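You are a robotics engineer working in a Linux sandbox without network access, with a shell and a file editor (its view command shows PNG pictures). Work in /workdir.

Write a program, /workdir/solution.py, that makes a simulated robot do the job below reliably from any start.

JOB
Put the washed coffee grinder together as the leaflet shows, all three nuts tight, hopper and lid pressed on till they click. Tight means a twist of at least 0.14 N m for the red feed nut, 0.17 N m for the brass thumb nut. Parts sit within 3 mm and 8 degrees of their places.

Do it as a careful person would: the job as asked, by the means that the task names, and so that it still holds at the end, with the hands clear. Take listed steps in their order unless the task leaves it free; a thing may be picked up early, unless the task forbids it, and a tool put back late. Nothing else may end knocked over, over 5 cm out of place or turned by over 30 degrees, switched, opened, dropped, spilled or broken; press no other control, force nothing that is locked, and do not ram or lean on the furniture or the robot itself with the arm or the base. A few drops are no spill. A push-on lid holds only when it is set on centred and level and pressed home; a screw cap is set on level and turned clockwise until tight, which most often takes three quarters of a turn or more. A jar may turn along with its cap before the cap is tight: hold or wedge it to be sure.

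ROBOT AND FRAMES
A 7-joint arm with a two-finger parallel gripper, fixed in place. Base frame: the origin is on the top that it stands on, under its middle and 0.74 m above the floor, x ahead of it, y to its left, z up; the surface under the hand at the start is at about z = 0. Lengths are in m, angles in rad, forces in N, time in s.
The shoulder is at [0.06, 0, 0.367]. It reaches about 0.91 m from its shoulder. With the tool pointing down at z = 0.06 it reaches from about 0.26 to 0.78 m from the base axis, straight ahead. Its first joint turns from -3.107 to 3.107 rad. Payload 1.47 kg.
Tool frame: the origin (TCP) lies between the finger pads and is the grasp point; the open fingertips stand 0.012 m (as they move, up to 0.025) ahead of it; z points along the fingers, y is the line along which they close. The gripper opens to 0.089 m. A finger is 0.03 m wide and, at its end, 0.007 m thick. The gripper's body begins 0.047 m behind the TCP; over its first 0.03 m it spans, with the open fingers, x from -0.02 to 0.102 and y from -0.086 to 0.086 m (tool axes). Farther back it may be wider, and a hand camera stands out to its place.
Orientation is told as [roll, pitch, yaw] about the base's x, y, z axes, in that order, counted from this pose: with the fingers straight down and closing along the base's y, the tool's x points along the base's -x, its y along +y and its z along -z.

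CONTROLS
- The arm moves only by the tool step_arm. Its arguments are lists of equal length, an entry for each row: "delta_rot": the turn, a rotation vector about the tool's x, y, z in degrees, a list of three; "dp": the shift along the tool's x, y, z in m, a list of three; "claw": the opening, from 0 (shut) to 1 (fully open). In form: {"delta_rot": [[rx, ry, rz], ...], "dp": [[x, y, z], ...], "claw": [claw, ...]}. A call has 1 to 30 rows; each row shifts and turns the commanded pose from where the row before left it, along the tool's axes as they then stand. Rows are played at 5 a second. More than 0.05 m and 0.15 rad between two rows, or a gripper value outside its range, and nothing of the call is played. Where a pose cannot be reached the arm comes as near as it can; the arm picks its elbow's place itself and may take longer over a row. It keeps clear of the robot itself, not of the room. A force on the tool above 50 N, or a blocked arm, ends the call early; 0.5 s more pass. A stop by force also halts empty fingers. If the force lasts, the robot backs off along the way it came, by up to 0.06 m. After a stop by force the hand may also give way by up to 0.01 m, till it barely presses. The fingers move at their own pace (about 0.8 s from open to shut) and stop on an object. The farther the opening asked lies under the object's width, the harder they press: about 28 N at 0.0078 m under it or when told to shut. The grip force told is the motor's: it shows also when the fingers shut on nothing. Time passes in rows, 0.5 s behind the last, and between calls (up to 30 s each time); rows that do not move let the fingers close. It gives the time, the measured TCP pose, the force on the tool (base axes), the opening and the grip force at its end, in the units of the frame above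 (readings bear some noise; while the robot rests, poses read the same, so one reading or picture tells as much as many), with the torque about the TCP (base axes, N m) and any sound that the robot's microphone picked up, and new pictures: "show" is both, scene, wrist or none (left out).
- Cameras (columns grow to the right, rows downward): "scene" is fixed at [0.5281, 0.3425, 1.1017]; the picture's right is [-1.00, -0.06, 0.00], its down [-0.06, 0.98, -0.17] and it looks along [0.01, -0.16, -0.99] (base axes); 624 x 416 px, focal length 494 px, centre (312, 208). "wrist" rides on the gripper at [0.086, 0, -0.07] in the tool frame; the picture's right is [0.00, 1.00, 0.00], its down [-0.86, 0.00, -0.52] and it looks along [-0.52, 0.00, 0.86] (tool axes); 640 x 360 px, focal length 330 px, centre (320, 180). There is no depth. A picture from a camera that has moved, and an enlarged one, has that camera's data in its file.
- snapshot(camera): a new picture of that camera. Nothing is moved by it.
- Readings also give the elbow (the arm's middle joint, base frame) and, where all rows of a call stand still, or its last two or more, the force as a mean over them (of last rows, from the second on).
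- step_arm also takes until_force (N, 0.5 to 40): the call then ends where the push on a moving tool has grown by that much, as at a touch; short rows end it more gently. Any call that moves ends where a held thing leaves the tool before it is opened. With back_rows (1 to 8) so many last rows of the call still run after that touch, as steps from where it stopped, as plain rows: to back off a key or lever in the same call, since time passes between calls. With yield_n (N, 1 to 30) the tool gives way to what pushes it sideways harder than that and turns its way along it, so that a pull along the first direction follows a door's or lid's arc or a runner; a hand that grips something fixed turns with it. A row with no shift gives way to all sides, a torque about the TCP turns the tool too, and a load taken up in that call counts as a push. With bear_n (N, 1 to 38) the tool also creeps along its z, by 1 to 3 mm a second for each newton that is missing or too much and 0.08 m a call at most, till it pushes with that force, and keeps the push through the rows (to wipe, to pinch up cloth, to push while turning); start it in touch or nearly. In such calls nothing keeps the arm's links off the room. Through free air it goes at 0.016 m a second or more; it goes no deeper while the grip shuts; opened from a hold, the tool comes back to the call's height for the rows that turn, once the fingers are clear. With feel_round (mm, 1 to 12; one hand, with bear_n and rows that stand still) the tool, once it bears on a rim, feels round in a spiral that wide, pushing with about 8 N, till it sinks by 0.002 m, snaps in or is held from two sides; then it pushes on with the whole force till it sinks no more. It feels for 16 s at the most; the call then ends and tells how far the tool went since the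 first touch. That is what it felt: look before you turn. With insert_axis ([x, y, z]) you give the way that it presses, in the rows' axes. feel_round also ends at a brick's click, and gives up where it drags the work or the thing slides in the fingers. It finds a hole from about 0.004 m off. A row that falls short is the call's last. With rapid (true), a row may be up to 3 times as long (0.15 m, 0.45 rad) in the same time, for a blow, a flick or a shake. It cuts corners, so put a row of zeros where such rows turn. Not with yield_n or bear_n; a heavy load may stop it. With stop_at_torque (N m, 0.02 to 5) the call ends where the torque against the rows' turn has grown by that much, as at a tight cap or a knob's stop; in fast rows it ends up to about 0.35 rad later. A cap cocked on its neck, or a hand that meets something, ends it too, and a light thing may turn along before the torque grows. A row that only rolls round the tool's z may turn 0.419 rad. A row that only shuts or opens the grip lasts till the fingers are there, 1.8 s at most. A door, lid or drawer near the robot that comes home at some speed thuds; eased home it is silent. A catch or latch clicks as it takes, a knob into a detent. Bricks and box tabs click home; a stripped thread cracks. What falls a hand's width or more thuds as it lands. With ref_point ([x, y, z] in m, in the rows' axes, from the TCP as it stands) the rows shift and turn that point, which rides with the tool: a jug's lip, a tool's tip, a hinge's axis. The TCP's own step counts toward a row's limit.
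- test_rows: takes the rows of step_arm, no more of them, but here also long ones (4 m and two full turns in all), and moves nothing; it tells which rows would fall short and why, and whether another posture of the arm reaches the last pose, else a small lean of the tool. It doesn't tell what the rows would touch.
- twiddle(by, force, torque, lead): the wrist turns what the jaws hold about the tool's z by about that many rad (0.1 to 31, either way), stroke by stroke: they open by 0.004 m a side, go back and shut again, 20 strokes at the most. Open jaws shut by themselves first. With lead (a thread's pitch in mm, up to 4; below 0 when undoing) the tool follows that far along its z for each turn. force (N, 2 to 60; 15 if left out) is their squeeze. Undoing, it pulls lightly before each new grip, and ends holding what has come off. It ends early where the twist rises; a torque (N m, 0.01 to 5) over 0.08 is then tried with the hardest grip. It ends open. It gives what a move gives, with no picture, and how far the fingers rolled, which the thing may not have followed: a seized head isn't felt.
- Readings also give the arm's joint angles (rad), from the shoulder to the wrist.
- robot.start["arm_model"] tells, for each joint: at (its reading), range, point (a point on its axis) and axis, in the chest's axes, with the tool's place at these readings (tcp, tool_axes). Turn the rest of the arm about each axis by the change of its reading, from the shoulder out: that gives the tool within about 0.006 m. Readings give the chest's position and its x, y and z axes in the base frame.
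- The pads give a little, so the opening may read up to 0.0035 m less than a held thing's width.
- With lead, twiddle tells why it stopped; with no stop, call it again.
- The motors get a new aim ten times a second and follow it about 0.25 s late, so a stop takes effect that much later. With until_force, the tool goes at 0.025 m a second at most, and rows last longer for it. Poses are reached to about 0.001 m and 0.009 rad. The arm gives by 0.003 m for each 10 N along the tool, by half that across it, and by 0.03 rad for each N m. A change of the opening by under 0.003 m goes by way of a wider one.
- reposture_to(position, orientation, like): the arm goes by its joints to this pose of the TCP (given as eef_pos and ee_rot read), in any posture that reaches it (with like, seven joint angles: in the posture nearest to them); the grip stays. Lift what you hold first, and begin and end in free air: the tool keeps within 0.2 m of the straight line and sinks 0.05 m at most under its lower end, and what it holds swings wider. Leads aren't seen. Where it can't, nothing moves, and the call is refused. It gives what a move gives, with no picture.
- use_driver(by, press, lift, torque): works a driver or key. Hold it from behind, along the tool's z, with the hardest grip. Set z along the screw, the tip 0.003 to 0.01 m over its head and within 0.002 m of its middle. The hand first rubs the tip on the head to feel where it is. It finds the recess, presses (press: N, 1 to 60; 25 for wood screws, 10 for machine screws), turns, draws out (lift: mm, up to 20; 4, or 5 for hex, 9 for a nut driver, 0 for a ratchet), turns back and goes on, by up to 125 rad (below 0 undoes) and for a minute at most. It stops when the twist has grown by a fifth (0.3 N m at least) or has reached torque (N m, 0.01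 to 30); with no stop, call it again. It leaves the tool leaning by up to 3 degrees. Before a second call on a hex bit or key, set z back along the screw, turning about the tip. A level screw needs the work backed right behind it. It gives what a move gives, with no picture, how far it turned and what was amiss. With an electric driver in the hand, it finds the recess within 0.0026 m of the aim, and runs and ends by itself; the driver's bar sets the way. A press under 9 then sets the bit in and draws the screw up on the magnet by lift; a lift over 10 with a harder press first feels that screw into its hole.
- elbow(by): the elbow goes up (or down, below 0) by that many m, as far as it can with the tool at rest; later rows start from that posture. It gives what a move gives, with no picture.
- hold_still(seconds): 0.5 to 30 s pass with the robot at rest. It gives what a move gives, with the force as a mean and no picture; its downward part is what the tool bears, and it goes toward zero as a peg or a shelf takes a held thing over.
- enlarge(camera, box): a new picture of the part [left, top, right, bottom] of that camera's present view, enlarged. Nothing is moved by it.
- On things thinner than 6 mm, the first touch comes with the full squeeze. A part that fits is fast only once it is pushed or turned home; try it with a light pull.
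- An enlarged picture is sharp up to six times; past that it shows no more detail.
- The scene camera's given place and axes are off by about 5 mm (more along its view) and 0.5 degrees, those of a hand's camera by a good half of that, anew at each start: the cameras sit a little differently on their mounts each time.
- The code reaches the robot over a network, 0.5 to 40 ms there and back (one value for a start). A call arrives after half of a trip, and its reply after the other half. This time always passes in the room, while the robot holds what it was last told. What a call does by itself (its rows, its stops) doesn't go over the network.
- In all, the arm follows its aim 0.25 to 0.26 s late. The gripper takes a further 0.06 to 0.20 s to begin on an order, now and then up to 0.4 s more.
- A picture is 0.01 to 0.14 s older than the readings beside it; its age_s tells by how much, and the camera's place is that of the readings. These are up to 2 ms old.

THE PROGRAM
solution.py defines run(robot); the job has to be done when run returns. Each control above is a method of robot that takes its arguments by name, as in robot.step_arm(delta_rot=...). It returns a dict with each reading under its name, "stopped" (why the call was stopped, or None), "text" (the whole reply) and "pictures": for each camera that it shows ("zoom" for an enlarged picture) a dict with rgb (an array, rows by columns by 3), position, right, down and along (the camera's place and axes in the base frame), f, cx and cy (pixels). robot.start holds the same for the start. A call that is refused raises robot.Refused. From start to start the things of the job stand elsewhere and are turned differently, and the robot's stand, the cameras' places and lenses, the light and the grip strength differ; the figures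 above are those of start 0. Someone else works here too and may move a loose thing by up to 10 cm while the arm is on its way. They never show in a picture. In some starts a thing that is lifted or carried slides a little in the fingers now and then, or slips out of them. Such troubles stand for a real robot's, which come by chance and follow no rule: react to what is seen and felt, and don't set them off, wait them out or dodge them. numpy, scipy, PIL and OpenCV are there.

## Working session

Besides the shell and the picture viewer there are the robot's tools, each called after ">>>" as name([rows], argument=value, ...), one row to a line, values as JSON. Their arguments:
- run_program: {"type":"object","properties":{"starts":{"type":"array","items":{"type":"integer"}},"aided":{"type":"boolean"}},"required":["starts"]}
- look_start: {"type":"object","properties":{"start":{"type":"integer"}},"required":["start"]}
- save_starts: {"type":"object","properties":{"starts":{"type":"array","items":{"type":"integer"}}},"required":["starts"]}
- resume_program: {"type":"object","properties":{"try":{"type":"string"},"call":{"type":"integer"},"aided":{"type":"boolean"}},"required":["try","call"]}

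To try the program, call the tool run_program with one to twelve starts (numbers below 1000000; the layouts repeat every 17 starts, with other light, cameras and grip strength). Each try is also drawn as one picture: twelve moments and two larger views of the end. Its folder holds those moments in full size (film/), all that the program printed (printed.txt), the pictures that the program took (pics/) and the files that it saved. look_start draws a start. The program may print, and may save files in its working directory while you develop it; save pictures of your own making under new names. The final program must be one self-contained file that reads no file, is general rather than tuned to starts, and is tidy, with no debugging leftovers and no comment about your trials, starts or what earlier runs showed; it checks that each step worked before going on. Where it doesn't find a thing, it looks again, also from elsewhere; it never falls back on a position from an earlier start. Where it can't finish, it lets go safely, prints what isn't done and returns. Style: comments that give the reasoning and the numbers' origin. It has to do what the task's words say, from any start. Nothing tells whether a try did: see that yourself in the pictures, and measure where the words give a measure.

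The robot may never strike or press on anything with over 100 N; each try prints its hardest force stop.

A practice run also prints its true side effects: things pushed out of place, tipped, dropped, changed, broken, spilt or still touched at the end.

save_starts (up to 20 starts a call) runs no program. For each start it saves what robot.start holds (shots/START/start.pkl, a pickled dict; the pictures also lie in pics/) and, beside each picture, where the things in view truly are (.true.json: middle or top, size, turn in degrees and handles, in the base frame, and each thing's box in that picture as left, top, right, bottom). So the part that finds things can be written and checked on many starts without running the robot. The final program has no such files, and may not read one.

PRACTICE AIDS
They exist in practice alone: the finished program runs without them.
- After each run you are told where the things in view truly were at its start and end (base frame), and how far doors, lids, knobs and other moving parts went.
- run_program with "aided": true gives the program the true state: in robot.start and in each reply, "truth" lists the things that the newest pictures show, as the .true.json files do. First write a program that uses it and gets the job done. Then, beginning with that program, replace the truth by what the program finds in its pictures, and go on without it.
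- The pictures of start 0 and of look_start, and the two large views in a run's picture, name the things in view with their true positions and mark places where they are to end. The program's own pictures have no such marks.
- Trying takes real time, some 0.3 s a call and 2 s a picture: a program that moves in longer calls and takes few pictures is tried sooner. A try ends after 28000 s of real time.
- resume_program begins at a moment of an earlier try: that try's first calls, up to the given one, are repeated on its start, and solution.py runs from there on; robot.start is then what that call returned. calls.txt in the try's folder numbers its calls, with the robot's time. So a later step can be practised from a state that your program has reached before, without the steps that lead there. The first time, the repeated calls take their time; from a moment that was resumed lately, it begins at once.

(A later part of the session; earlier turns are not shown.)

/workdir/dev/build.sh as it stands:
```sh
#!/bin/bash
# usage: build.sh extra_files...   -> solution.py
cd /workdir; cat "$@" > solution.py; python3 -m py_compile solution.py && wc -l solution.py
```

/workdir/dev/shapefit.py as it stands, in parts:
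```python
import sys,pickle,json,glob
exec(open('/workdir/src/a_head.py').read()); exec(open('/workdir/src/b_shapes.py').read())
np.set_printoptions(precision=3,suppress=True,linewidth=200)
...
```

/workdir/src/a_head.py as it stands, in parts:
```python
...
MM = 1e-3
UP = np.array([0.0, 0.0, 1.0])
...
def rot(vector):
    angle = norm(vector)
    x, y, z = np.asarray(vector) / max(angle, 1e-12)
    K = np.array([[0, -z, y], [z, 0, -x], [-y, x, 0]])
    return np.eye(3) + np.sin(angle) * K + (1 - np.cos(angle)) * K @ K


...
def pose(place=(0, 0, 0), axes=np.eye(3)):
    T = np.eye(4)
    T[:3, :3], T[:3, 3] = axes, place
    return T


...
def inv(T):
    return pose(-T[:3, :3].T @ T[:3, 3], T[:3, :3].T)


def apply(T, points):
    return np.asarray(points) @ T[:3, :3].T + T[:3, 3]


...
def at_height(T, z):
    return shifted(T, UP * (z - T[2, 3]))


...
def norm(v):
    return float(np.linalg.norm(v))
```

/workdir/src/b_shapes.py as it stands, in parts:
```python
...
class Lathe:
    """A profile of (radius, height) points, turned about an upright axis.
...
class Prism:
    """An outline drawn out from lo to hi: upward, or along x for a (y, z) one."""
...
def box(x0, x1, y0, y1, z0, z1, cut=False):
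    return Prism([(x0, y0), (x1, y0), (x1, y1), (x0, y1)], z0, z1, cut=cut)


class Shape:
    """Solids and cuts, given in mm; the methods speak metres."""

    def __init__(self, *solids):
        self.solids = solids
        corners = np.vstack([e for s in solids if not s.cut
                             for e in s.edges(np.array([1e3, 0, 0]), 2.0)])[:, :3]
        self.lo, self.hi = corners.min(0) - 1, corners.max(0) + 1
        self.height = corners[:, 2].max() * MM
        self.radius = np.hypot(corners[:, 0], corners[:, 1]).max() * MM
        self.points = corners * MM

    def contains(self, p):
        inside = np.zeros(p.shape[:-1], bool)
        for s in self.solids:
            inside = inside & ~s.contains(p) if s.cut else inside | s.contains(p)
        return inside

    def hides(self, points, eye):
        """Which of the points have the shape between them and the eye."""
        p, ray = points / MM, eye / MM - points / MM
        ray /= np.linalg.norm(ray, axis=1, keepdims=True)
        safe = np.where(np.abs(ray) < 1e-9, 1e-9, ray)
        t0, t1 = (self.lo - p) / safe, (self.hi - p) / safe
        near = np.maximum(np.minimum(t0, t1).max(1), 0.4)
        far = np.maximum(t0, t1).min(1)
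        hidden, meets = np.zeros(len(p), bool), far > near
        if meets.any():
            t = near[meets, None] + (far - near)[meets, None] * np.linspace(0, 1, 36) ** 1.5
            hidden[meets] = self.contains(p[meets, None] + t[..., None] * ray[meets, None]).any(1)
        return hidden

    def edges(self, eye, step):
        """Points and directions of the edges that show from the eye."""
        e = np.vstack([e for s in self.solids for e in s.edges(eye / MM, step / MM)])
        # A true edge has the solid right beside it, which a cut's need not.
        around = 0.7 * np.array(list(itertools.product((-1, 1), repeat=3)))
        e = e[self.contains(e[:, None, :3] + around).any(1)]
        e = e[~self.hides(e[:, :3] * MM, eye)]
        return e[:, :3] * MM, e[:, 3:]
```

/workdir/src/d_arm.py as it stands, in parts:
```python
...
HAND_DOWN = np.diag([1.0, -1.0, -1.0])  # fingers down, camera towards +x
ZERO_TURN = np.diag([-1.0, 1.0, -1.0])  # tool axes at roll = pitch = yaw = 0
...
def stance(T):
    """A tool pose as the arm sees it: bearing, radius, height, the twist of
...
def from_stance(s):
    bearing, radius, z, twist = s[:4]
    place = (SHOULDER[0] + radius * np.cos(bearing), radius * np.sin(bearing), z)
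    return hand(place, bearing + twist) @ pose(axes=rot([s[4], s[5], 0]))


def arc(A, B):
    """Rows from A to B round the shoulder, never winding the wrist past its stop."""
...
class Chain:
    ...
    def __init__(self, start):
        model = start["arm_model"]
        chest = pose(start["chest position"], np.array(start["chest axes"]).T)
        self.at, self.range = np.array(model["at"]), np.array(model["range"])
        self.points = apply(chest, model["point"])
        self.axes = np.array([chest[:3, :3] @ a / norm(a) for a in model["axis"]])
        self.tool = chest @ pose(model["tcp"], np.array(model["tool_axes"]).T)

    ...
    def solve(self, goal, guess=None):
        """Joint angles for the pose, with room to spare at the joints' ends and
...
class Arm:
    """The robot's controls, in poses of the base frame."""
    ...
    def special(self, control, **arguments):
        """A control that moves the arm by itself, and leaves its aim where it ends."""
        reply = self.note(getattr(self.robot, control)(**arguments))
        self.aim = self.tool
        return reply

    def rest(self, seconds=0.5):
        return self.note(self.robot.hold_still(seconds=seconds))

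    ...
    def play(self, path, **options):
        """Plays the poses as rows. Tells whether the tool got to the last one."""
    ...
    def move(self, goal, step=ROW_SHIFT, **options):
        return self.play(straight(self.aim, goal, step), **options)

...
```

```bash
cd /workdir; python3 - <<'E'
s=open('src/b_shapes.py').read()
s=s[:s.index('class Shape:')]+'''class Shape:
    """Solids and cuts, given in mm; the methods speak metres."""
    AROUND = 0.7 * np.array(list(itertools.product((-1, 1), repeat=3)))

    def __init__(self, *solids):
        self.solids = solids
        self.lumps = [np.vstack(s.edges(np.array([1e3, 0, 0]), 2.0))[:, :3] * MM
                      for s in solids if not s.cut]
        self.points = np.vstack(self.lumps)
        self.lo, self.hi = self.points.min(0), self.points.max(0)
        self.height = self.hi[2]
        self.radius = np.hypot(*self.points[:, :2].T).max()

    def contains(self, p):
        inside = np.zeros(p.shape[:-1], bool)
        for s in self.solids:
            inside = inside & ~s.contains(p) if s.cut else inside | s.contains(p)
        return inside

    def hides(self, points, eye):
        """Which of the points have the shape between them and the eye."""
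        p, ray = points / MM, eye / MM - points / MM
        ray /= np.linalg.norm(ray, axis=1, keepdims=True)
        safe = np.where(np.abs(ray) < 1e-9, 1e-9, ray)
        t0, t1 = (self.lo / MM - 1 - p) / safe, (self.hi / MM + 1 - p) / safe
        near = np.maximum(np.minimum(t0, t1).max(1), 0.4)
        far = np.maximum(t0, t1).min(1)
        hidden, meets = np.zeros(len(p), bool), far > near
        if meets.any():
            t = near[meets, None] + (far - near)[meets, None] * np.linspace(0, 1, 36) ** 1.5
            hidden[meets] = self.contains(p[meets, None] + t[..., None] * ray[meets, None]).any(1)
        return hidden

    def edges(self, eye, step):
        """Points and directions of the edges that show from the eye."""
        e = np.vstack([e for s in self.solids for e in s.edges(eye / MM, step / MM)])
        # A true edge has the solid right beside it, which a cut's need not.
        e = e[self.contains(e[:, None, :3] + self.AROUND).any(1)]
        e = e[~self.hides(e[:, :3] * MM, eye)]
        return e[:, :3] * MM, e[:, 3:]


'''
open('src/b_shapes.py','w').write(s)
E
cat > src/c_parts.py <<'E'
# ------------------------------------------------------------------ parts
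# Sizes are in mm, measured in close pictures from the hand camera. Each part's
# origin is under its axis, at its foot. The base's x runs through its studs,
# and its pocket is on the -y side.

def stud(x, top):
    return Lathe([(0, 68, 0), (3.92, 68, 0), (3.92, top - 1.2, 0), (3.0, top), (0, top)], x)


def tube(radius, bore, height, outer_chamfer, inner_chamfer):
    return Lathe([(bore, 0), (radius, 0), (radius, height - outer_chamfer),
                  (radius - outer_chamfer, height), (bore + inner_chamfer, height),
                  (bore, height - inner_chamfer, 0)])


def square_hole(height):
    return box(-4.85, 4.85, -4.85, 4.85, -1, height, cut=True)


def stud_holes(radius, height):
    return [Lathe([(0, 0), (radius, 0, 0), (radius, height), (0, height)], x, cut=True)
            for x in (-60, 60)]


def vane(turn):
    corners = np.array([(-23.9, -1, 0), (23.9, -1, 0), (23.9, 1, 0), (-23.9, 1, 0)])
    return Prism((corners @ rot(UP * turn).T)[:, :2], 1, 8.6)


BASE = Shape(
    box(-79.2, 79.2, -44.35, 54.1, 0, 65.2),  # as its rounded edges appear
    Lathe([(26.5, 68, 0), (29.9, 68, 0), (29.9, 81.4, 0), (29.5, 81.8), (26.5, 81.8)]),
    stud(-60, 136.2), stud(60, 136.2), stud(0, 122.1), box(-4.43, 4.43, -4.43, 4.43, 68, 107.3),
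    box(-17.7, 17.7, -57.8, -44, 34, 55.7), box(-12.55, 12.55, -54.6, -48.5, 36, 55.7, cut=True))
CHUTE_SIDE = [(18.25, 18), (18.25, 32.2), (-1.6, 32.2), (-19.6, 14.1), (-19.6, 0), (-13.7, 0),
              (4.3, 18)]
CHUTE = Shape(
    Prism(CHUTE_SIDE, 11.1, 13.8, along_x=True), Prism(CHUTE_SIDE, -13.8, -11.1, along_x=True),
    Prism([(18.25, 18), (18.25, 20.9), (2.4, 20.9), (-19.6, 0.3), (-13.7, 0), (4.3, 18)],
          -11.1, 11.1, along_x=True),
    box(-11.9, 11.9, 11.85, 16.7, 0, 19))
SWEEPER = Shape(Lathe([(0, 0), (24.7, 0), (24.7, 2.9), (10.5, 2.9), (10.5, 20), (0, 20)]),
                vane(np.pi / 4), vane(-np.pi / 4), square_hole(20))
CONE = Shape(Lathe([(0, 0), (15.25, 0), (15.25, 7.6), (9.7, 18), (0, 18)]), square_hole(18))
RED_NUT = Shape(tube(10.76, 4.3, 19, 0.9, 0.7))
SLEEVE = Shape(tube(8.93, 4.62, 20, 0.5, 0.4))
CARRIER = Shape(
    Lathe([(19.1, 0), (29.05, 0), (29.05, 21.9), (24.36, 21.9), (24.36, 11.4), (19.1, 11.4)]),
    box(-5.2, 5.2, 23, 35, 11.4, 21.9, cut=True), box(-5.2, 5.2, -35, -23, 11.4, 21.9, cut=True),
    box(27, 71.6, -11.8, 11.8, 7.9, 17.5), box(-71.6, -27, -11.8, 11.8, 7.9, 17.5),
    *[Lathe([(0, 17.5, 0), (8.7, 17.5, 0), (8.7, 34), (0, 34)], x) for x in (-60, 60)],
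    *stud_holes(4.67, 34))
RING_BURR = Shape(Lathe([(16, 0, 0), (22.45, 0), (22.45, 21.8), (18.9, 21.8), (13.9, 6)]),
                  box(-3.5, 3.5, 21, 28.1, 2.5, 8.8), box(-3.5, 3.5, -28.1, -21, 2.5, 8.8))
PLATE = Shape(
    Lathe([(17.3, 0), (29, 0), (29, 5), (21.4, 5), (21.4, 21.8), (17.9, 21.8), (17.3, 20.8, 0)]),
    box(27, 71.9, -11.9, 11.9, 0, 5.2), box(-71.9, -27, -11.9, 11.9, 0, 5.2),
    *stud_holes(4.53, 5.2))
BRASS_NUT = Shape(Lathe([(4.17, 0, 0), (8.5, 0), (8.5, 4.9, 0), (12.4, 4.9), (12.4, 15),
                         (11.4, 16), (4.97, 16), (4.17, 15.2, 0)]))
SCALE_RING = Shape(tube(28, 22.33, 13, 0.7, 1.1))
HOPPER = Shape(Lathe([(13.6, 0), (17, 0), (17, 10, 0), (22, 10), (22, 14), (28.1, 30, 0),
                      (28.1, 68), (25.1, 68), (25.1, 30, 0), (13.6, 14)]))
LID = Shape(Lathe([(0, 0), (23, 0), (24.5, 7.2, 0), (28.96, 7.2), (28.96, 11), (7.95, 12, 0),
                   (9.3, 24.2), (7.54, 26), (0, 26)]))
# The leaflet stands like a tent, its printed face towards -y.
LEAFLET = Shape(Prism([(-96.5, 0), (96.5, 0), (0, 265)], -210, 210, along_x=True))


E
cat > src/e_sight.py <<'E'
# --------------------------------------------------------------- pictures

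class Picture:
    """Pixels, and the pose of the camera (x right, y down, z along) that took them."""

    def __init__(self, rgb, camera, f, centre):
        self.rgb, self.camera, self.f, self.centre = rgb, camera, f, np.array(centre)
        self.size = np.array(rgb.shape[1::-1])
        # The root evens out the grain between dark and bright parts.
        self.smooth = cv2.GaussianBlur(16 * np.sqrt(rgb.astype(np.float32) + 4), (0, 0), 0.7)

    @classmethod
    def of(cls, shot):
        u, _, vt = np.linalg.svd(np.array([shot["right"], shot["down"], shot["along"]]).T)
        return cls(shot["rgb"], pose(shot["position"], u @ vt), shot["f"],
                   (shot["cx"] - 0.5, shot["cy"] - 0.5))

    @property
    def eye(self):
        return self.camera[:3, 3]

    def pixels(self, points):
        p = apply(inv(self.camera), points)
        return self.centre + self.f * p[..., :2] / np.maximum(p[..., 2:], 1e-3)

    def rays(self, uv):
        """Lines of sight, in the camera's axes."""
        uv = (np.asarray(uv) - self.centre) / self.f
        return np.concatenate([uv, np.ones_like(uv[..., :1])], -1)

    def on_level(self, uv, z=0.0):
        rays = self.rays(uv) @ self.camera[:3, :3].T
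        return self.eye + rays * (z - self.eye[2]) / np.minimum(rays[..., 2:], -1e-3)

    def shows(self, uv, border=3):
        return ((uv > border) & (uv < self.size - 1 - border)).all(-1)

    def nearest_edges(self, uv, across, reach):
        """For each pixel, how far across the best colour step lies, and its strength."""
        t = np.arange(-reach - 1, reach + 1.01, 0.5)
        profile = 0
        for aside in (-1.5, 0, 1.5):
            xy = (uv + aside * across[:, ::-1] * [1, -1])[:, None] + t[:, None] * across[:, None]
            profile += cv2.remap(self.smooth, xy.astype(np.float32), None, cv2.INTER_LINEAR,
                                 borderMode=cv2.BORDER_REPLICATE) / 3
        step, t = np.linalg.norm(profile[:, 2:] - profile[:, :-2], axis=2), t[2:-2]
        before, here, after = step[:, :-2], step[:, 1:-1], step[:, 2:]
        # Among clear steps the nearer one wins.
        worth = np.minimum(here, 30) * np.exp(-(t / reach) ** 2) * (here >= before) * (here > after)
        pick = np.arange(len(uv)), worth.argmax(1)
        a, b, c = before[pick], here[pick], after[pick]
        offset = t[pick[1]] + 0.25 * (a - c) / np.minimum(a - 2 * b + c, -1e-6)
        found = worth[pick] > 0
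        return np.where(found, offset, 0), np.where(found, b, 0)


def visible_edges(shape, T, picture, blockers=(), step=None):
    """The shape's edge points in view: places, pixels and pixel directions."""
    step = step or max(0.8 * MM, shape.radius / 40)
    points, along = shape.edges(apply(inv(T), picture.eye), step)
    points, along = apply(T, points), along @ T[:3, :3].T
    uv = picture.pixels(points)
    tangent = picture.pixels(points + 0.1 * MM * along) - uv
    length = np.linalg.norm(tangent, axis=1)
    keep = picture.shows(uv) & (length > 0.2 * np.median(length))
    for other, place in blockers:
        keep &= ~other.hides(apply(inv(place), points), apply(inv(place), picture.eye))
    return points[keep], uv[keep], tangent[keep] / length[keep, None]


def nudge(p):
    return pose(p[:3], rot(p[3:]))


def fit(shape, T, pictures, give, frame=None, blockers=(), reach=1.5 * MM, camera_give=None):
    """Moves the shape till its edges lie on those in the pictures.

    give is how far T may be off: three shifts and three turns, in the axes of
    frame. With camera_give the cameras are corrected too, all alike. Returns
    the pose, the share of its edges that were found, and the cameras' nudge."""
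    frame = pose(T[:3, 3]) if frame is None else frame
    give = np.maximum(np.r_[give, np.zeros(6) if camera_give is None else camera_give], 1e-7)
    p, place = np.zeros(12), T
    for span in reach * np.array([1, 0.7, 0.5, 0.3, 0.3]):
        rows, seen = [], 0
        for picture in pictures:
            # Nudging the camera is the same as nudging the scene the other way.
            camera = picture.camera
            back = camera @ inv(nudge(p[6:])) @ inv(camera)
            points, uv, tangent = visible_edges(
                shape, back @ place, picture, [(s, back @ S) for s, S in blockers])
            if len(points) < 12:
                continue
            pixel = norm(points.mean(0) - picture.eye) / picture.f
            across = tangent[:, ::-1] * [1, -1]
            offset, strength = picture.nearest_edges(uv, across, max(span / pixel, 1.5))
            # Each edge found fixes a plane through the eye that the point must lie in.
            target = uv + offset[:, None] * across
            normal = np.cross(picture.rays(target), picture.rays(target + tangent))
            normal /= np.linalg.norm(normal, axis=1, keepdims=True)
            local = apply(inv(camera), points)
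            in_frame = apply(inv(frame), points)
            normal_f = normal @ (inv(frame) @ camera)[:3, :3].T
            J = np.hstack([normal_f, np.cross(in_frame, normal_f),
                           -normal, -np.cross(local, normal)])
            # Neighbouring points err alike: a picture counts as some 30 points,
            # each good to 0.08 mm or a quarter of a pixel.
            weight = np.clip(strength / 20, 0, 1) * (strength > 4) * 30 / len(points)
            rows.append(np.c_[J, (normal * local).sum(1), weight / max(0.08 * MM, pixel / 4) ** 2,
                              np.full(len(J), max(span / 3, 0.15 * MM, pixel / 2))])
            seen += len(points)
        if not rows:
            return T, 0.0, np.eye(4)
        rows = np.vstack(rows)
        J, (miss, weight, scale), step = rows[:, :12] * give, rows[:, 12:].T, np.zeros(12)
        for _ in range(6):
            w = weight / (1 + ((miss + J @ step) / scale) ** 2) ** 2
            step = -np.linalg.solve(J.T @ (J * w[:, None]) + np.eye(12),
                                    J.T @ (w * miss) + p / give)
        p += step * give
        place = frame @ nudge(p[:6]) @ inv(frame) @ T
    found = (weight > 0) & (np.abs(miss + J @ step) < 2 * scale)
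    return place, found.sum() / seen, nudge(p[6:])


E
cat > dev/x_survey.py <<'E'
import pickle
def run(robot):
    a=Arm(robot); log={'wrist':[]}
    a.move(at_height(a.tool,0.38))
    s=stance(a.tool); G=from_stance([s[0],0.30,0.38,0,0,0]); q=a.chain.solve(G)
    a.special('reposture_to',position=G[:3,3].tolist(),orientation=Rotation.from_matrix(G[:3,:3]@ZERO_TURN).as_euler('xyz').tolist(),like=q.tolist())
    a.rest()
    log['tool']=a.tool; log['q']=a.joints
    n=3;W=624;H=416
    log['mosaic']=[robot.enlarge(camera='scene',box=[W*i/n,H*j/n,W*(i+1)/n,H*(j+1)/n])['pictures']['zoom'] for j in range(n) for i in range(n)]
    def shot():
        a.rest(); log['wrist'].append((a.tool,a.width,robot.snapshot(camera='wrist')['pictures']['wrist']))
    shot()
    for nm in ('grinder base','cone burr','burr carrier'):
        for t in robot.start['truth']:
            if t['name']==nm:
                s=stance(pose(t['centre'],HAND_DOWN)); G=from_stance([s[0],np.clip(s[1]+0.1,0.3,0.64),0.33,0,0,0.2])
                a.play(arc(a.aim,G)); shot()
    pickle.dump(log,open('log.pkl','wb'))
E
dev/build.sh src/a_head.py src/d_arm.py dev/x_survey.py
```

```text
245 solution.py
```

>>> run_program(starts=[1,2,3,4,7,8,10,11,12,13,14,16], aided=true)

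```text
start 1: the program ran to its end; ended at 16 s after 23 calls; force stops 0; side effects: none; picture: runs/008_start1/film.png
truly, at the start (base frame, m): grinder base middle [0.408, -0.287, 0.068], turned -140.0 degrees; grounds sweeper middle [0.275, -0.402, 0.01], turned 87.0 degrees; cone burr middle [0.542, -0.234, 0.009], turned -140.0 degrees; spacer sleeve middle [0.498, -0.2, 0.01], turned -111.0 degrees; spacer sleeve middle [0.198, -0.226, 0.01], turned -80.0 degrees; burr carrier middle [0.568, -0.367, 0.017], turned -105.0 degrees; ring burr middle [0.683, -0.473, 0.011], turned 11.0 degrees; throat plate middle [0.524, -0.51, 0.011], turned 136.0 degrees; orange scale ring middle [0.271, -0.252, 0.007], turned 174.0 degrees; red feed nut middle [0.613, -0.264, 0.01], turned -42.0 degrees; brass thumb nut middle [0.479, -0.084, 0.008], turned 79.0 degrees; bean hopper middle [0.353, -0.182, 0.034], turned 48.0 degrees; grinder lid middle [0.394, -0.053, 0.013], turned -2.0 degrees
truly, at the end (base frame, m): grinder base middle [0.408, -0.287, 0.068], turned -140.0 degrees; grounds sweeper middle [0.275, -0.402, 0.01], turned 87.0 degrees; cone burr middle [0.542, -0.234, 0.009], turned -140.0 degrees; spacer sleeve middle [0.498, -0.2, 0.01], turned -111.0 degrees; spacer sleeve middle [0.198, -0.226, 0.01], turned -80.0 degrees; burr carrier middle [0.568, -0.367, 0.017], turned -105.0 degrees; ring burr middle [0.683, -0.473, 0.011], turned 11.0 degrees; throat plate middle [0.524, -0.51, 0.011], turned 136.0 degrees; orange scale ring middle [0.271, -0.252, 0.007], turned 174.0 degrees; grounds chute middle [0.209, 0.013, 0.016], turned 16.0 degrees; red feed nut middle [0.613, -0.264, 0.01], turned -42.0 degrees; brass thumb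 nut middle [0.479, -0.084, 0.008], turned 79.0 degrees; brass thumb nut middle [0.3, 0.02, 0.008], turned 147.0 degrees; bean hopper middle [0.353, -0.182, 0.034], turned 48.0 degrees; grinder lid middle [0.394, -0.053, 0.013], turned -2.0 degrees; leaflet middle [0.392, -0.691, 0.133], turned 134.0 degrees

start 2: the program ran to its end; ended at 16 s after 23 calls; force stops 0; side effects: none; picture: runs/008_start2/film.png
truly, at the start (base frame, m): grinder base middle [0.338, -0.27, 0.068], turned 42.0 degrees; grounds sweeper middle [0.538, -0.063, 0.01], turned -21.0 degrees; cone burr middle [0.504, -0.163, 0.009], turned -174.0 degrees; spacer sleeve middle [0.603, -0.085, 0.01], turned 101.0 degrees; spacer sleeve middle [0.65, -0.16, 0.01], turned -117.0 degrees; burr carrier middle [0.606, -0.264, 0.017], turned -37.0 degrees; ring burr middle [0.676, -0.408, 0.011], turned 12.0 degrees; throat plate middle [0.776, -0.311, 0.011], turned -45.0 degrees; orange scale ring middle [0.367, -0.008, 0.007], turned -167.0 degrees; grounds chute middle [0.303, 0.055, 0.016], turned 18.0 degrees; red feed nut middle [0.664, -0.221, 0.01], turned 144.0 degrees; brass thumb nut middle [0.382, -0.1, 0.008], turned -63.0 degrees; brass thumb nut middle [0.42, 0.108, 0.008], turned -116.0 degrees; bean hopper middle [0.5, 0.036, 0.034], turned 40.0 degrees; grinder lid middle [0.192, 0.17, 0.013], turned -117.0 degrees; leaflet middle [0.499, -0.572, 0.133], turned 118.0 degrees
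truly, at the end (base frame, m): grinder base middle [0.338, -0.27, 0.068], turned 42.0 degrees; grounds sweeper middle [0.538, -0.063, 0.01], turned -21.0 degrees; cone burr middle [0.504, -0.163, 0.009], turned -174.0 degrees; spacer sleeve middle [0.603, -0.085, 0.01], turned 101.0 degrees; spacer sleeve middle [0.65, -0.16, 0.01], turned -117.0 degrees; burr carrier middle [0.606, -0.264, 0.017], turned -37.0 degrees; ring burr middle [0.676, -0.408, 0.011], turned 12.0 degrees; throat plate middle [0.776, -0.311, 0.011], turned -45.0 degrees; orange scale ring middle [0.367, -0.008, 0.007], turned -167.0 degrees; grounds chute middle [0.303, 0.055, 0.016], turned 18.0 degrees; red feed nut middle [0.664, -0.221, 0.01], turned 144.0 degrees; brass thumb nut middle [0.382, -0.1, 0.008], turned -63.0 degrees; brass thumb nut middle [0.42, 0.108, 0.008], turned -116.0 degrees; bean hopper middle [0.5, 0.036, 0.034], turned 40.0 degrees; grinder lid middle [0.192, 0.17, 0.013], turned -117.0 degrees; leaflet middle [0.499, -0.572, 0.133], turned 118.0 degrees

start 3: the program ran to its end; ended at 17 s after 23 calls; force stops 0; side effects: none; picture: runs/008_start3/film.png
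truly, at the start (base frame, m): grinder base middle [0.421, 0.311, 0.068], turned 60.0 degrees; grounds sweeper middle [0.642, 0.339, 0.01], turned -3.0 degrees; cone burr middle [0.522, 0.168, 0.009], turned -171.0 degrees; spacer sleeve middle [0.549, 0.275, 0.01], turned 117.0 degrees; spacer sleeve middle [0.136, 0.278, 0.01], turned -174.0 degrees; burr carrier middle [0.696, 0.173, 0.017], turned 122.0 degrees; ring burr middle [0.863, 0.14, 0.011], turned 169.0 degrees; throat plate middle [0.432, 0.121, 0.011], turned 65.0 degrees; orange scale ring middle [0.238, 0.26, 0.007], turned -3.0 degrees; grounds chute middle [0.279, 0.154, 0.016], turned 149.0 degrees; red feed nut middle [0.775, 0.334, 0.01], turned -50.0 degrees; brass thumb nut middle [0.207, 0.336, 0.008], turned -68.0 degrees; brass thumb nut middle [0.287, 0.07, 0.008], turned 159.0 degrees; bean hopper middle [-0.008, 0.329, 0.034], turned -165.0 degrees; grinder lid middle [0.096, 0.353, 0.013], turned -167.0 degrees; leaflet middle [0.671, -0.122, 0.133], turned 170.0 degrees
truly, at the end (base frame, m): grinder base middle [0.421, 0.311, 0.068], turned 60.0 degrees; grounds sweeper middle [0.642, 0.339, 0.01], turned -3.0 degrees; cone burr middle [0.522, 0.168, 0.009], turned -171.0 degrees; spacer sleeve middle [0.549, 0.275, 0.01], turned 117.0 degrees; spacer sleeve middle [0.136, 0.278, 0.01], turned -174.0 degrees; burr carrier middle [0.696, 0.173, 0.017], turned 122.0 degrees; ring burr middle [0.863, 0.14, 0.011], turned 169.0 degrees; throat plate middle [0.432, 0.121, 0.011], turned 65.0 degrees; orange scale ring middle [0.238, 0.26, 0.007], turned -3.0 degrees; grounds chute middle [0.279, 0.154, 0.016], turned 149.0 degrees; red feed nut middle [0.775, 0.334, 0.01], turned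 -50.0 degrees; brass thumb nut middle [0.207, 0.336, 0.008], turned -68.0 degrees; brass thumb nut middle [0.287, 0.07, 0.008], turned 159.0 degrees; bean hopper middle [-0.008, 0.329, 0.034], turned -165.0 degrees; grinder lid middle [0.096, 0.353, 0.013], turned -167.0 degrees; leaflet middle [0.671, -0.122, 0.133], turned 170.0 degrees

start 4: the program ran to its end; ended at 14 s after 23 calls; force stops 0; side effects: none; picture: runs/008_start4/film.png
truly, at the start (base frame, m): grinder base middle [0.339, -0.092, 0.068], turned 104.0 degrees; grounds sweeper middle [0.396, -0.247, 0.01], turned 108.0 degrees; cone burr middle [0.577, -0.086, 0.009], turned 33.0 degrees; spacer sleeve middle [0.365, 0.077, 0.01], turned 135.0 degrees; spacer sleeve middle [0.179, -0.041, 0.01], turned -81.0 degrees; burr carrier middle [0.57, -0.228, 0.017], turned 129.0 degrees; ring burr middle [0.469, -0.329, 0.011], turned 149.0 degrees; throat plate middle [0.638, -0.385, 0.011], turned 24.0 degrees; orange scale ring middle [0.532, 0.025, 0.007], turned 41.0 degrees; grounds chute middle [0.249, 0.198, 0.016], turned -27.0 degrees; red feed nut middle [0.662, -0.224, 0.01], turned 175.0 degrees; brass thumb nut middle [0.157, 0.286, 0.008], turned -55.0 degrees; brass thumb nut middle [0.332, 0.197, 0.008], turned -137.0 degrees; bean hopper middle [0.417, 0.152, 0.034], turned -173.0 degrees; grinder lid middle [0.292, 0.134, 0.013], turned 80.0 degrees; leaflet middle [0.383, -0.501, 0.133], turned 132.0 degrees
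truly, at the end (base frame, m): grinder base middle [0.339, -0.092, 0.068], turned 104.0 degrees; grounds sweeper middle [0.396, -0.247, 0.01], turned 108.0 degrees; cone burr middle [0.577, -0.086, 0.009], turned 33.0 degrees; spacer sleeve middle [0.365, 0.077, 0.01], turned 135.0 degrees; spacer sleeve middle [0.179, -0.041, 0.01], turned -81.0 degrees; burr carrier middle [0.57, -0.228, 0.017], turned 129.0 degrees; ring burr middle [0.469, -0.329, 0.011], turned 149.0 degrees; throat plate middle [0.638, -0.385, 0.011], turned 24.0 degrees; orange scale ring middle [0.532, 0.025, 0.007], turned 41.0 degrees; grounds chute middle [0.249, 0.198, 0.016], turned -27.0 degrees; red feed nut middle [0.662, -0.224, 0.01], turned 175.0 degrees; brass thumb nut middle [0.157, 0.286, 0.008], turned -55.0 degrees; brass thumb nut middle [0.332, 0.197, 0.008], turned -137.0 degrees; bean hopper middle [0.417, 0.152, 0.034], turned -173.0 degrees; grinder lid middle [0.292, 0.134, 0.013], turned 80.0 degrees; leaflet middle [0.383, -0.501, 0.133], turned 132.0 degrees

start 7: the program ran to its end; ended at 17 s after 23 calls; force stops 0; side effects: none; picture: runs/008_start7/film.png
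truly, at the start (base frame, m): grinder base middle [0.348, -0.339, 0.068], turned 134.0 degrees; grounds sweeper middle [0.387, -0.222, 0.01], turned -1.0 degrees; cone burr middle [0.601, -0.542, 0.009], turned -149.0 degrees; spacer sleeve middle [0.24, -0.151, 0.01], turned 112.0 degrees; burr carrier middle [0.589, -0.376, 0.017], turned -59.0 degrees; ring burr middle [0.582, -0.626, 0.011], turned -24.0 degrees; throat plate middle [0.466, -0.511, 0.011], turned 130.0 degrees; orange scale ring middle [0.465, -0.171, 0.007], turned 14.0 degrees; grounds chute middle [0.084, -0.22, 0.016], turned 114.0 degrees; red feed nut middle [0.454, -0.262, 0.01], turned -89.0 degrees; brass thumb nut middle [0.394, -0.131, 0.008], turned 79.0 degrees; brass thumb nut middle [0.324, -0.102, 0.008], turned -142.0 degrees; bean hopper middle [0.258, -0.461, 0.034], turned -153.0 degrees; grinder lid middle [0.192, -0.277, 0.013], turned 157.0 degrees
truly, at the end (base frame, m): grinder base middle [0.348, -0.339, 0.068], turned 134.0 degrees; grounds sweeper middle [0.387, -0.222, 0.01], turned -1.0 degrees; cone burr middle [0.601, -0.542, 0.009], turned -149.0 degrees; spacer sleeve middle [0.24, -0.151, 0.01], turned 112.0 degrees; spacer sleeve middle [0.235, 0.06, 0.01], turned 4.0 degrees; burr carrier middle [0.589, -0.376, 0.017], turned -59.0 degrees; ring burr middle [0.582, -0.626, 0.011], turned -24.0 degrees; throat plate middle [0.466, -0.511, 0.011], turned 130.0 degrees; orange scale ring middle [0.465, -0.171, 0.007], turned 14.0 degrees; grounds chute middle [0.084, -0.22, 0.016], turned 114.0 degrees; red feed nut middle [0.454, -0.262, 0.01], turned -89.0 degrees; brass thumb nut middle [0.394, -0.131, 0.008], turned 79.0 degrees; brass thumb nut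 middle [0.324, -0.102, 0.008], turned -142.0 degrees; bean hopper middle [0.258, -0.461, 0.034], turned -153.0 degrees; grinder lid middle [0.192, -0.277, 0.013], turned 157.0 degrees

start 8: the program ran to its end; ended at 17 s after 23 calls; force stops 0; side effects: none; picture: runs/008_start8/film.png
truly, at the start (base frame, m): grinder base middle [0.399, -0.184, 0.068], turned 103.0 degrees; grounds sweeper middle [0.744, -0.197, 0.01], turned -47.0 degrees; cone burr middle [0.519, -0.4, 0.009], turned 155.0 degrees; spacer sleeve middle [0.304, 0.184, 0.01], turned -50.0 degrees; spacer sleeve middle [0.245, -0.053, 0.01], turned -43.0 degrees; burr carrier middle [0.625, -0.132, 0.017], turned -150.0 degrees; ring burr middle [0.812, -0.271, 0.011], turned 178.0 degrees; throat plate middle [0.574, -0.321, 0.011], turned -42.0 degrees; orange scale ring middle [0.352, 0.082, 0.007], turned 29.0 degrees; grounds chute middle [0.335, -0.006, 0.016], turned -105.0 degrees; red feed nut middle [0.673, -0.224, 0.01], turned -165.0 degrees; brass thumb nut middle [0.17, 0.281, 0.008], turned -37.0 degrees; brass thumb nut middle [0.548, -0.048, 0.008], turned 177.0 degrees; bean hopper middle [0.262, 0.148, 0.034], turned 38.0 degrees; grinder lid middle [0.463, 0.004, 0.013], turned 178.0 degrees
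truly, at the end (base frame, m): grinder base middle [0.399, -0.184, 0.068], turned 103.0 degrees; grounds sweeper middle [0.744, -0.197, 0.01], turned -47.0 degrees; cone burr middle [0.519, -0.4, 0.009], turned 155.0 degrees; spacer sleeve middle [0.304, 0.184, 0.01], turned -50.0 degrees; spacer sleeve middle [0.245, -0.053, 0.01], turned -43.0 degrees; burr carrier middle [0.625, -0.132, 0.017], turned -150.0 degrees; ring burr middle [0.812, -0.271, 0.011], turned 178.0 degrees; throat plate middle [0.574, -0.321, 0.011], turned -42.0 degrees; orange scale ring middle [0.352, 0.082, 0.007], turned 29.0 degrees; grounds chute middle [0.335, -0.006, 0.016], turned -105.0 degrees; red feed nut middle [0.673, -0.224, 0.01], turned -165.0 degrees; brass thumb nut middle [0.17, 0.281, 0.008], turned -37.0 degrees; brass thumb nut middle [0.548, -0.048, 0.008], turned 177.0 degrees; bean hopper middle [0.262, 0.148, 0.034], turned 38.0 degrees; grinder lid middle [0.463, 0.004, 0.013], turned 178.0 degrees

start 10: the program ran to its end; ended at 17 s after 23 calls; force stops 0; side effects: none; picture: runs/008_start10/film.png
truly, at the start (base frame, m): grinder base middle [0.333, -0.26, 0.068], turned -115.0 degrees; grounds sweeper middle [0.677, -0.317, 0.01], turned -155.0 degrees; cone burr middle [0.641, -0.238, 0.009], turned -10.0 degrees; spacer sleeve middle [0.207, -0.202, 0.01], turned -14.0 degrees; spacer sleeve middle [0.57, -0.164, 0.01], turned 137.0 degrees; burr carrier middle [0.552, -0.333, 0.017], turned 126.0 degrees; ring burr middle [0.723, -0.504, 0.011], turned -65.0 degrees; throat plate middle [0.475, -0.399, 0.011], turned 123.0 degrees; orange scale ring middle [0.439, -0.101, 0.007], turned -154.0 degrees; grounds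 chute middle [0.264, 0.052, 0.016], turned 49.0 degrees; red feed nut middle [0.563, -0.567, 0.01], turned -93.0 degrees; brass thumb nut middle [0.206, -0.127, 0.008], turned -104.0 degrees; brass thumb nut middle [0.272, -0.121, 0.008], turned 131.0 degrees; bean hopper middle [0.306, -0.009, 0.034], turned 28.0 degrees; grinder lid middle [0.231, 0.13, 0.013], turned -59.0 degrees
truly, at the end (base frame, m): grinder base middle [0.333, -0.26, 0.068], turned -115.0 degrees; grounds sweeper middle [0.677, -0.317, 0.01], turned -155.0 degrees; cone burr middle [0.641, -0.238, 0.009], turned -10.0 degrees; spacer sleeve middle [0.207, -0.202, 0.01], turned -14.0 degrees; spacer sleeve middle [0.57, -0.164, 0.01], turned 137.0 degrees; burr carrier middle [0.552, -0.333, 0.017], turned 126.0 degrees; ring burr middle [0.723, -0.504, 0.011], turned -65.0 degrees; throat plate middle [0.475, -0.399, 0.011], turned 123.0 degrees; orange scale ring middle [0.439, -0.101, 0.007], turned -154.0 degrees; grounds chute middle [0.264, 0.052, 0.016], turned 49.0 degrees; red feed nut middle [0.563, -0.567, 0.01], turned -93.0 degrees; brass thumb nut middle [0.206, -0.127, 0.008], turned -104.0 degrees; brass thumb nut middle [0.272, -0.121, 0.008], turned 131.0 degrees; bean hopper middle [0.306, -0.009, 0.034], turned 28.0 degrees; grinder lid middle [0.231, 0.13, 0.013], turned -59.0 degrees; leaflet middle [0.352, -0.614, 0.133], turned 138.0 degrees

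start 11: the program ran to its end; ended at 16 s after 23 calls; force stops 0; side effects: none; picture: runs/008_start11/film.png
truly, at the start (base frame, m): grinder base middle [0.431, -0.307, 0.068], turned 151.0 degrees; grounds sweeper middle [0.813, -0.355, 0.01], turned 101.0 degrees; cone burr middle [0.487, -0.178, 0.009], turned -141.0 degrees; spacer sleeve middle [0.431, 0.035, 0.01], turned 21.0 degrees; spacer sleeve middle [0.36, -0.165, 0.01], turned -71.0 degrees; burr carrier middle [0.697, -0.463, 0.017], turned 102.0 degrees; ring burr middle [0.725, -0.271, 0.011], turned -67.0 degrees; throat plate middle [0.597, -0.209, 0.011], turned 56.0 degrees; orange scale ring middle [0.263, -0.193, 0.007], turned 5.0 degrees; grounds chute middle [0.182, -0.084, 0.016], turned 84.0 degrees; red feed nut middle [0.524, -0.437, 0.01], turned -160.0 degrees; brass thumb nut middle [0.439, -0.053, 0.008], turned 111.0 degrees; brass thumb nut middle [0.311, 0.15, 0.008], turned -24.0 degrees; bean hopper middle [0.363, -0.029, 0.034], turned 29.0 degrees; grinder lid middle [0.326, 0.056, 0.013], turned 28.0 degrees
truly, at the end (base frame, m): grinder base middle [0.431, -0.307, 0.068], turned 151.0 degrees; grounds sweeper middle [0.813, -0.355, 0.01], turned 101.0 degrees; cone burr middle [0.487, -0.178, 0.009], turned -141.0 degrees; spacer sleeve middle [0.431, 0.035, 0.01], turned 21.0 degrees; spacer sleeve middle [0.36, -0.165, 0.01], turned -71.0 degrees; burr carrier middle [0.697, -0.463, 0.017], turned 102.0 degrees; ring burr middle [0.725, -0.271, 0.011], turned -67.0 degrees; throat plate middle [0.597, -0.209, 0.011], turned 56.0 degrees; orange scale ring middle [0.263, -0.193, 0.007], turned 5.0 degrees; grounds chute middle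 [0.182, -0.084, 0.016], turned 84.0 degrees; red feed nut middle [0.524, -0.437, 0.01], turned -160.0 degrees; brass thumb nut middle [0.439, -0.053, 0.008], turned 111.0 degrees; brass thumb nut middle [0.311, 0.15, 0.008], turned -24.0 degrees; bean hopper middle [0.363, -0.029, 0.034], turned 29.0 degrees; grinder lid middle [0.326, 0.056, 0.013], turned 28.0 degrees; leaflet middle [0.455, -0.656, 0.133], turned 136.0 degrees

start 12: the program ran to its end; ended at 16 s after 23 calls; force stops 0; side effects: none; picture: runs/008_start12/film.png
truly, at the start (base frame, m): grinder base middle [0.375, -0.121, 0.068], turned -48.0 degrees; grounds sweeper middle [0.268, -0.224, 0.01], turned 68.0 degrees; cone burr middle [0.666, -0.356, 0.009], turned -37.0 degrees; spacer sleeve middle [0.439, -0.01, 0.01], turned 106.0 degrees; spacer sleeve middle [0.413, 0.035, 0.01], turned 153.0 degrees; burr carrier middle [0.593, -0.178, 0.017], turned -10.0 degrees; ring burr middle [0.716, -0.255, 0.011], turned -166.0 degrees; throat plate middle [0.521, -0.311, 0.011], turned 117.0 degrees; orange scale ring middle [0.171, -0.078, 0.007], turned -157.0 degrees; grounds chute middle [0.363, 0.101, 0.016], turned -15.0 degrees; red feed nut middle [0.5, -0.115, 0.01], turned -63.0 degrees; brass thumb nut middle [0.312, 0.132, 0.008], turned 47.0 degrees; brass thumb nut middle [0.285, -0.038, 0.008], turned -45.0 degrees; bean hopper middle [0.313, 0.034, 0.034], turned 167.0 degrees; grinder lid middle [0.169, 0.167, 0.013], turned 157.0 degrees
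truly, at the end (base frame, m): grinder base middle [0.375, -0.121, 0.068], turned -48.0 degrees; grounds sweeper middle [0.268, -0.224, 0.01], turned 68.0 degrees; cone burr middle [0.666, -0.356, 0.009], turned -37.0 degrees; spacer sleeve middle [0.439, -0.01, 0.01], turned 106.0 degrees; spacer sleeve middle [0.413, 0.035, 0.01], turned 153.0 degrees; burr carrier middle [0.593, -0.178, 0.017], turned -10.0 degrees; ring burr middle [0.716, -0.255, 0.011], turned -166.0 degrees; throat plate middle [0.521, -0.311, 0.011], turned 117.0 degrees; orange scale ring middle [0.171, -0.078, 0.007], turned -157.0 degrees; grounds chute middle [0.363, 0.101, 0.016], turned -15.0 degrees; red feed nut middle [0.5, -0.115, 0.01], turned -63.0 degrees; brass thumb nut middle [0.312, 0.132, 0.008], turned 47.0 degrees; brass thumb nut middle [0.285, -0.038, 0.008], turned -45.0 degrees; bean hopper middle [0.313, 0.034, 0.034], turned 167.0 degrees; grinder lid middle [0.169, 0.167, 0.013], turned 157.0 degrees

start 13: the program ran to its end; ended at 15 s after 23 calls; force stops 0; side effects: none; picture: runs/008_start13/film.png
truly, at the start (base frame, m): grinder base middle [0.45, -0.169, 0.068], turned -28.0 degrees; grounds sweeper middle [0.443, -0.34, 0.01], turned 26.0 degrees; cone burr middle [0.592, -0.102, 0.009], turned 132.0 degrees; spacer sleeve middle [0.338, -0.081, 0.01], turned 13.0 degrees; spacer sleeve middle [0.317, 0.126, 0.01], turned -177.0 degrees; burr carrier middle [0.682, -0.325, 0.017], turned -18.0 degrees; ring burr middle [0.734, -0.482, 0.011], turned 140.0 degrees; throat plate middle [0.568, -0.452, 0.011], turned -23.0 degrees; orange scale ring middle [0.328, 0.02, 0.007], turned 144.0 degrees; grounds chute middle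 [0.328, -0.343, 0.016], turned -163.0 degrees; red feed nut middle [0.834, -0.297, 0.01], turned -96.0 degrees; brass thumb nut middle [0.209, -0.271, 0.008], turned -69.0 degrees; brass thumb nut middle [0.546, -0.078, 0.008], turned -177.0 degrees; bean hopper middle [0.208, 0.123, 0.034], turned -148.0 degrees; grinder lid middle [0.45, 0.028, 0.013], turned -40.0 degrees
truly, at the end (base frame, m): grinder base middle [0.45, -0.169, 0.068], turned -28.0 degrees; grounds sweeper middle [0.443, -0.34, 0.01], turned 26.0 degrees; cone burr middle [0.592, -0.102, 0.009], turned 132.0 degrees; spacer sleeve middle [0.338, -0.081, 0.01], turned 13.0 degrees; spacer sleeve middle [0.317, 0.126, 0.01], turned -177.0 degrees; burr carrier middle [0.682, -0.325, 0.017], turned -18.0 degrees; ring burr middle [0.734, -0.482, 0.011], turned 140.0 degrees; throat plate middle [0.568, -0.452, 0.011], turned -23.0 degrees; orange scale ring middle [0.328, 0.02, 0.007], turned 144.0 degrees; grounds chute middle [0.328, -0.343, 0.016], turned -163.0 degrees; red feed nut middle [0.834, -0.297, 0.01], turned -96.0 degrees; brass thumb nut middle [0.209, -0.271, 0.008], turned -69.0 degrees; brass thumb nut middle [0.546, -0.078, 0.008], turned -177.0 degrees; bean hopper middle [0.208, 0.123, 0.034], turned -148.0 degrees; grinder lid middle [0.45, 0.028, 0.013], turned -40.0 degrees; leaflet middle [0.469, -0.637, 0.133], turned 141.0 degrees

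start 14: the program ran to its end; ended at 17 s after 23 calls; force stops 0; side effects: none; picture: runs/008_start14/film.png
truly, at the start (base frame, m): grinder base middle [0.396, -0.308, 0.068], turned 33.0 degrees; grounds sweeper middle [0.602, -0.5, 0.01], turned 14.0 degrees; cone burr middle [0.532, -0.128, 0.009], turned -39.0 degrees; spacer sleeve middle [0.577, -0.115, 0.01], turned -137.0 degrees; spacer sleeve middle [0.469, 0.002, 0.01], turned 174.0 degrees; burr carrier middle [0.657, -0.34, 0.017], turned -175.0 degrees; ring burr middle [0.451, -0.445, 0.011], turned -52.0 degrees; throat plate middle [0.566, -0.203, 0.011], turned 44.0 degrees; orange scale ring middle [0.321, -0.129, 0.007], turned 134.0 degrees; grounds chute middle [0.258, -0.231, 0.016], turned 30.0 degrees; red feed nut middle [0.754, -0.4, 0.01], turned 78.0 degrees; brass thumb nut middle [0.337, -0.022, 0.008], turned 77.0 degrees; brass thumb nut middle [0.418, -0.071, 0.008], turned 50.0 degrees; bean hopper middle [0.19, 0.127, 0.034], turned -7.0 degrees; grinder lid middle [0.264, 0.075, 0.013], turned -130.0 degrees
truly, at the end (base frame, m): grinder base middle [0.396, -0.308, 0.068], turned 33.0 degrees; grounds sweeper middle [0.602, -0.5, 0.01], turned 14.0 degrees; cone burr middle [0.532, -0.128, 0.009], turned -39.0 degrees; spacer sleeve middle [0.577, -0.115, 0.01], turned -137.0 degrees; spacer sleeve middle [0.469, 0.002, 0.01], turned 174.0 degrees; burr carrier middle [0.657, -0.34, 0.017], turned -175.0 degrees; ring burr middle [0.451, -0.445, 0.011], turned -52.0 degrees; throat plate middle [0.566, -0.203, 0.011], turned 44.0 degrees; orange scale ring middle [0.321, -0.129, 0.007], turned 134.0 degrees; grounds chute middle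 [0.258, -0.231, 0.016], turned 30.0 degrees; red feed nut middle [0.754, -0.4, 0.01], turned 78.0 degrees; brass thumb nut middle [0.337, -0.022, 0.008], turned 77.0 degrees; brass thumb nut middle [0.418, -0.071, 0.008], turned 50.0 degrees; bean hopper middle [0.19, 0.127, 0.034], turned -7.0 degrees; grinder lid middle [0.264, 0.075, 0.013], turned -130.0 degrees

start 16: the program ran to its end; ended at 14 s after 23 calls; force stops 0; side effects: none; picture: runs/008_start16/film.png
truly, at the start (base frame, m): grinder base middle [0.501, 0.122, 0.068], turned -177.0 degrees; grounds sweeper middle [0.618, 0.303, 0.01], turned 11.0 degrees; cone burr middle [0.594, 0.233, 0.009], turned 106.0 degrees; spacer sleeve middle [0.756, 0.265, 0.01], turned 77.0 degrees; spacer sleeve middle [0.613, 0.053, 0.01], turned -118.0 degrees; burr carrier middle [0.716, 0.183, 0.017], turned -168.0 degrees; ring burr middle [0.859, 0.185, 0.011], turned -126.0 degrees; throat plate middle [0.749, 0.081, 0.011], turned -167.0 degrees; orange scale ring middle [0.457, -0.039, 0.007], turned 175.0 degrees; grounds chute middle [0.342, 0.19, 0.016], turned 79.0 degrees; red feed nut middle [0.622, -0.048, 0.01], turned 153.0 degrees; brass thumb nut middle [0.408, 0.227, 0.008], turned 151.0 degrees; brass thumb nut middle [0.387, 0.312, 0.008], turned 44.0 degrees; bean hopper middle [0.34, 0.116, 0.034], turned -157.0 degrees; grinder lid middle [0.198, 0.091, 0.013], turned -173.0 degrees
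truly, at the end (base frame, m): grinder base middle [0.501, 0.122, 0.068], turned -177.0 degrees; grounds sweeper middle [0.618, 0.303, 0.01], turned 11.0 degrees; cone burr middle [0.594, 0.233, 0.009], turned 106.0 degrees; spacer sleeve middle [0.756, 0.265, 0.01], turned 77.0 degrees; spacer sleeve middle [0.613, 0.053, 0.01], turned -118.0 degrees; burr carrier middle [0.716, 0.183, 0.017], turned -168.0 degrees; ring burr middle [0.859, 0.185, 0.011], turned -126.0 degrees; throat plate middle [0.749, 0.081, 0.011], turned -167.0 degrees; orange scale ring middle [0.457, -0.039, 0.007], turned 175.0 degrees; grounds chute middle [0.342, 0.19, 0.016], turned 79.0 degrees; red feed nut middle [0.622, -0.048, 0.01], turned 153.0 degrees; brass thumb nut middle [0.408, 0.227, 0.008], turned 151.0 degrees; brass thumb nut middle [0.387, 0.312, 0.008], turned 44.0 degrees; bean hopper middle [0.34, 0.116, 0.034], turned -157.0 degrees; grinder lid middle [0.198, 0.091, 0.013], turned -173.0 degrees
```

```bash
cd /workdir; ls runs/008_start1 runs/008_start1/pics | head -40; cat > /tmp/m.py <<'E'
import pickle,numpy as np,cv2
from PIL import Image
ims=[]
for s in (1,2,3,4,7,8,10,11,12,13,14,16):
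    L=pickle.load(open(f'runs/008_start{s}/log.pkl','rb'))
    m=[p['rgb'] for p in L['mosaic']]
    ims.append(cv2.resize(np.vstack([np.hstack(m[i:i+3]) for i in (0,3,6)]),(624,416),interpolation=cv2.INTER_AREA))
Image.fromarray(np.vstack([np.hstack(ims[i:i+3]) for i in (0,3,6,9)])).save('/tmp/a.png')
E
python3 /tmp/m.py
```

```text
runs/008_start1:
calls.txt
film
film.png
log.pkl
pics
printed.txt
solution.py

runs/008_start1/pics:
000_scene.json
000_scene.png
000_wrist.json
000_wrist.png
005_zoom.json
005_zoom.png
006_zoom.json
006_zoom.png
007_zoom.json
007_zoom.png
008_zoom.json
008_zoom.png
009_zoom.json
009_zoom.png
010_zoom.json
010_zoom.png
011_zoom.json
011_zoom.png
012_zoom.json
012_zoom.png
013_zoom.json
013_zoom.png
015_wrist.json
015_wrist.png
019_wrist.json
019_wrist.png
022_wrist.json
022_wrist.png
026_wrist.json
026_wrist.png
```

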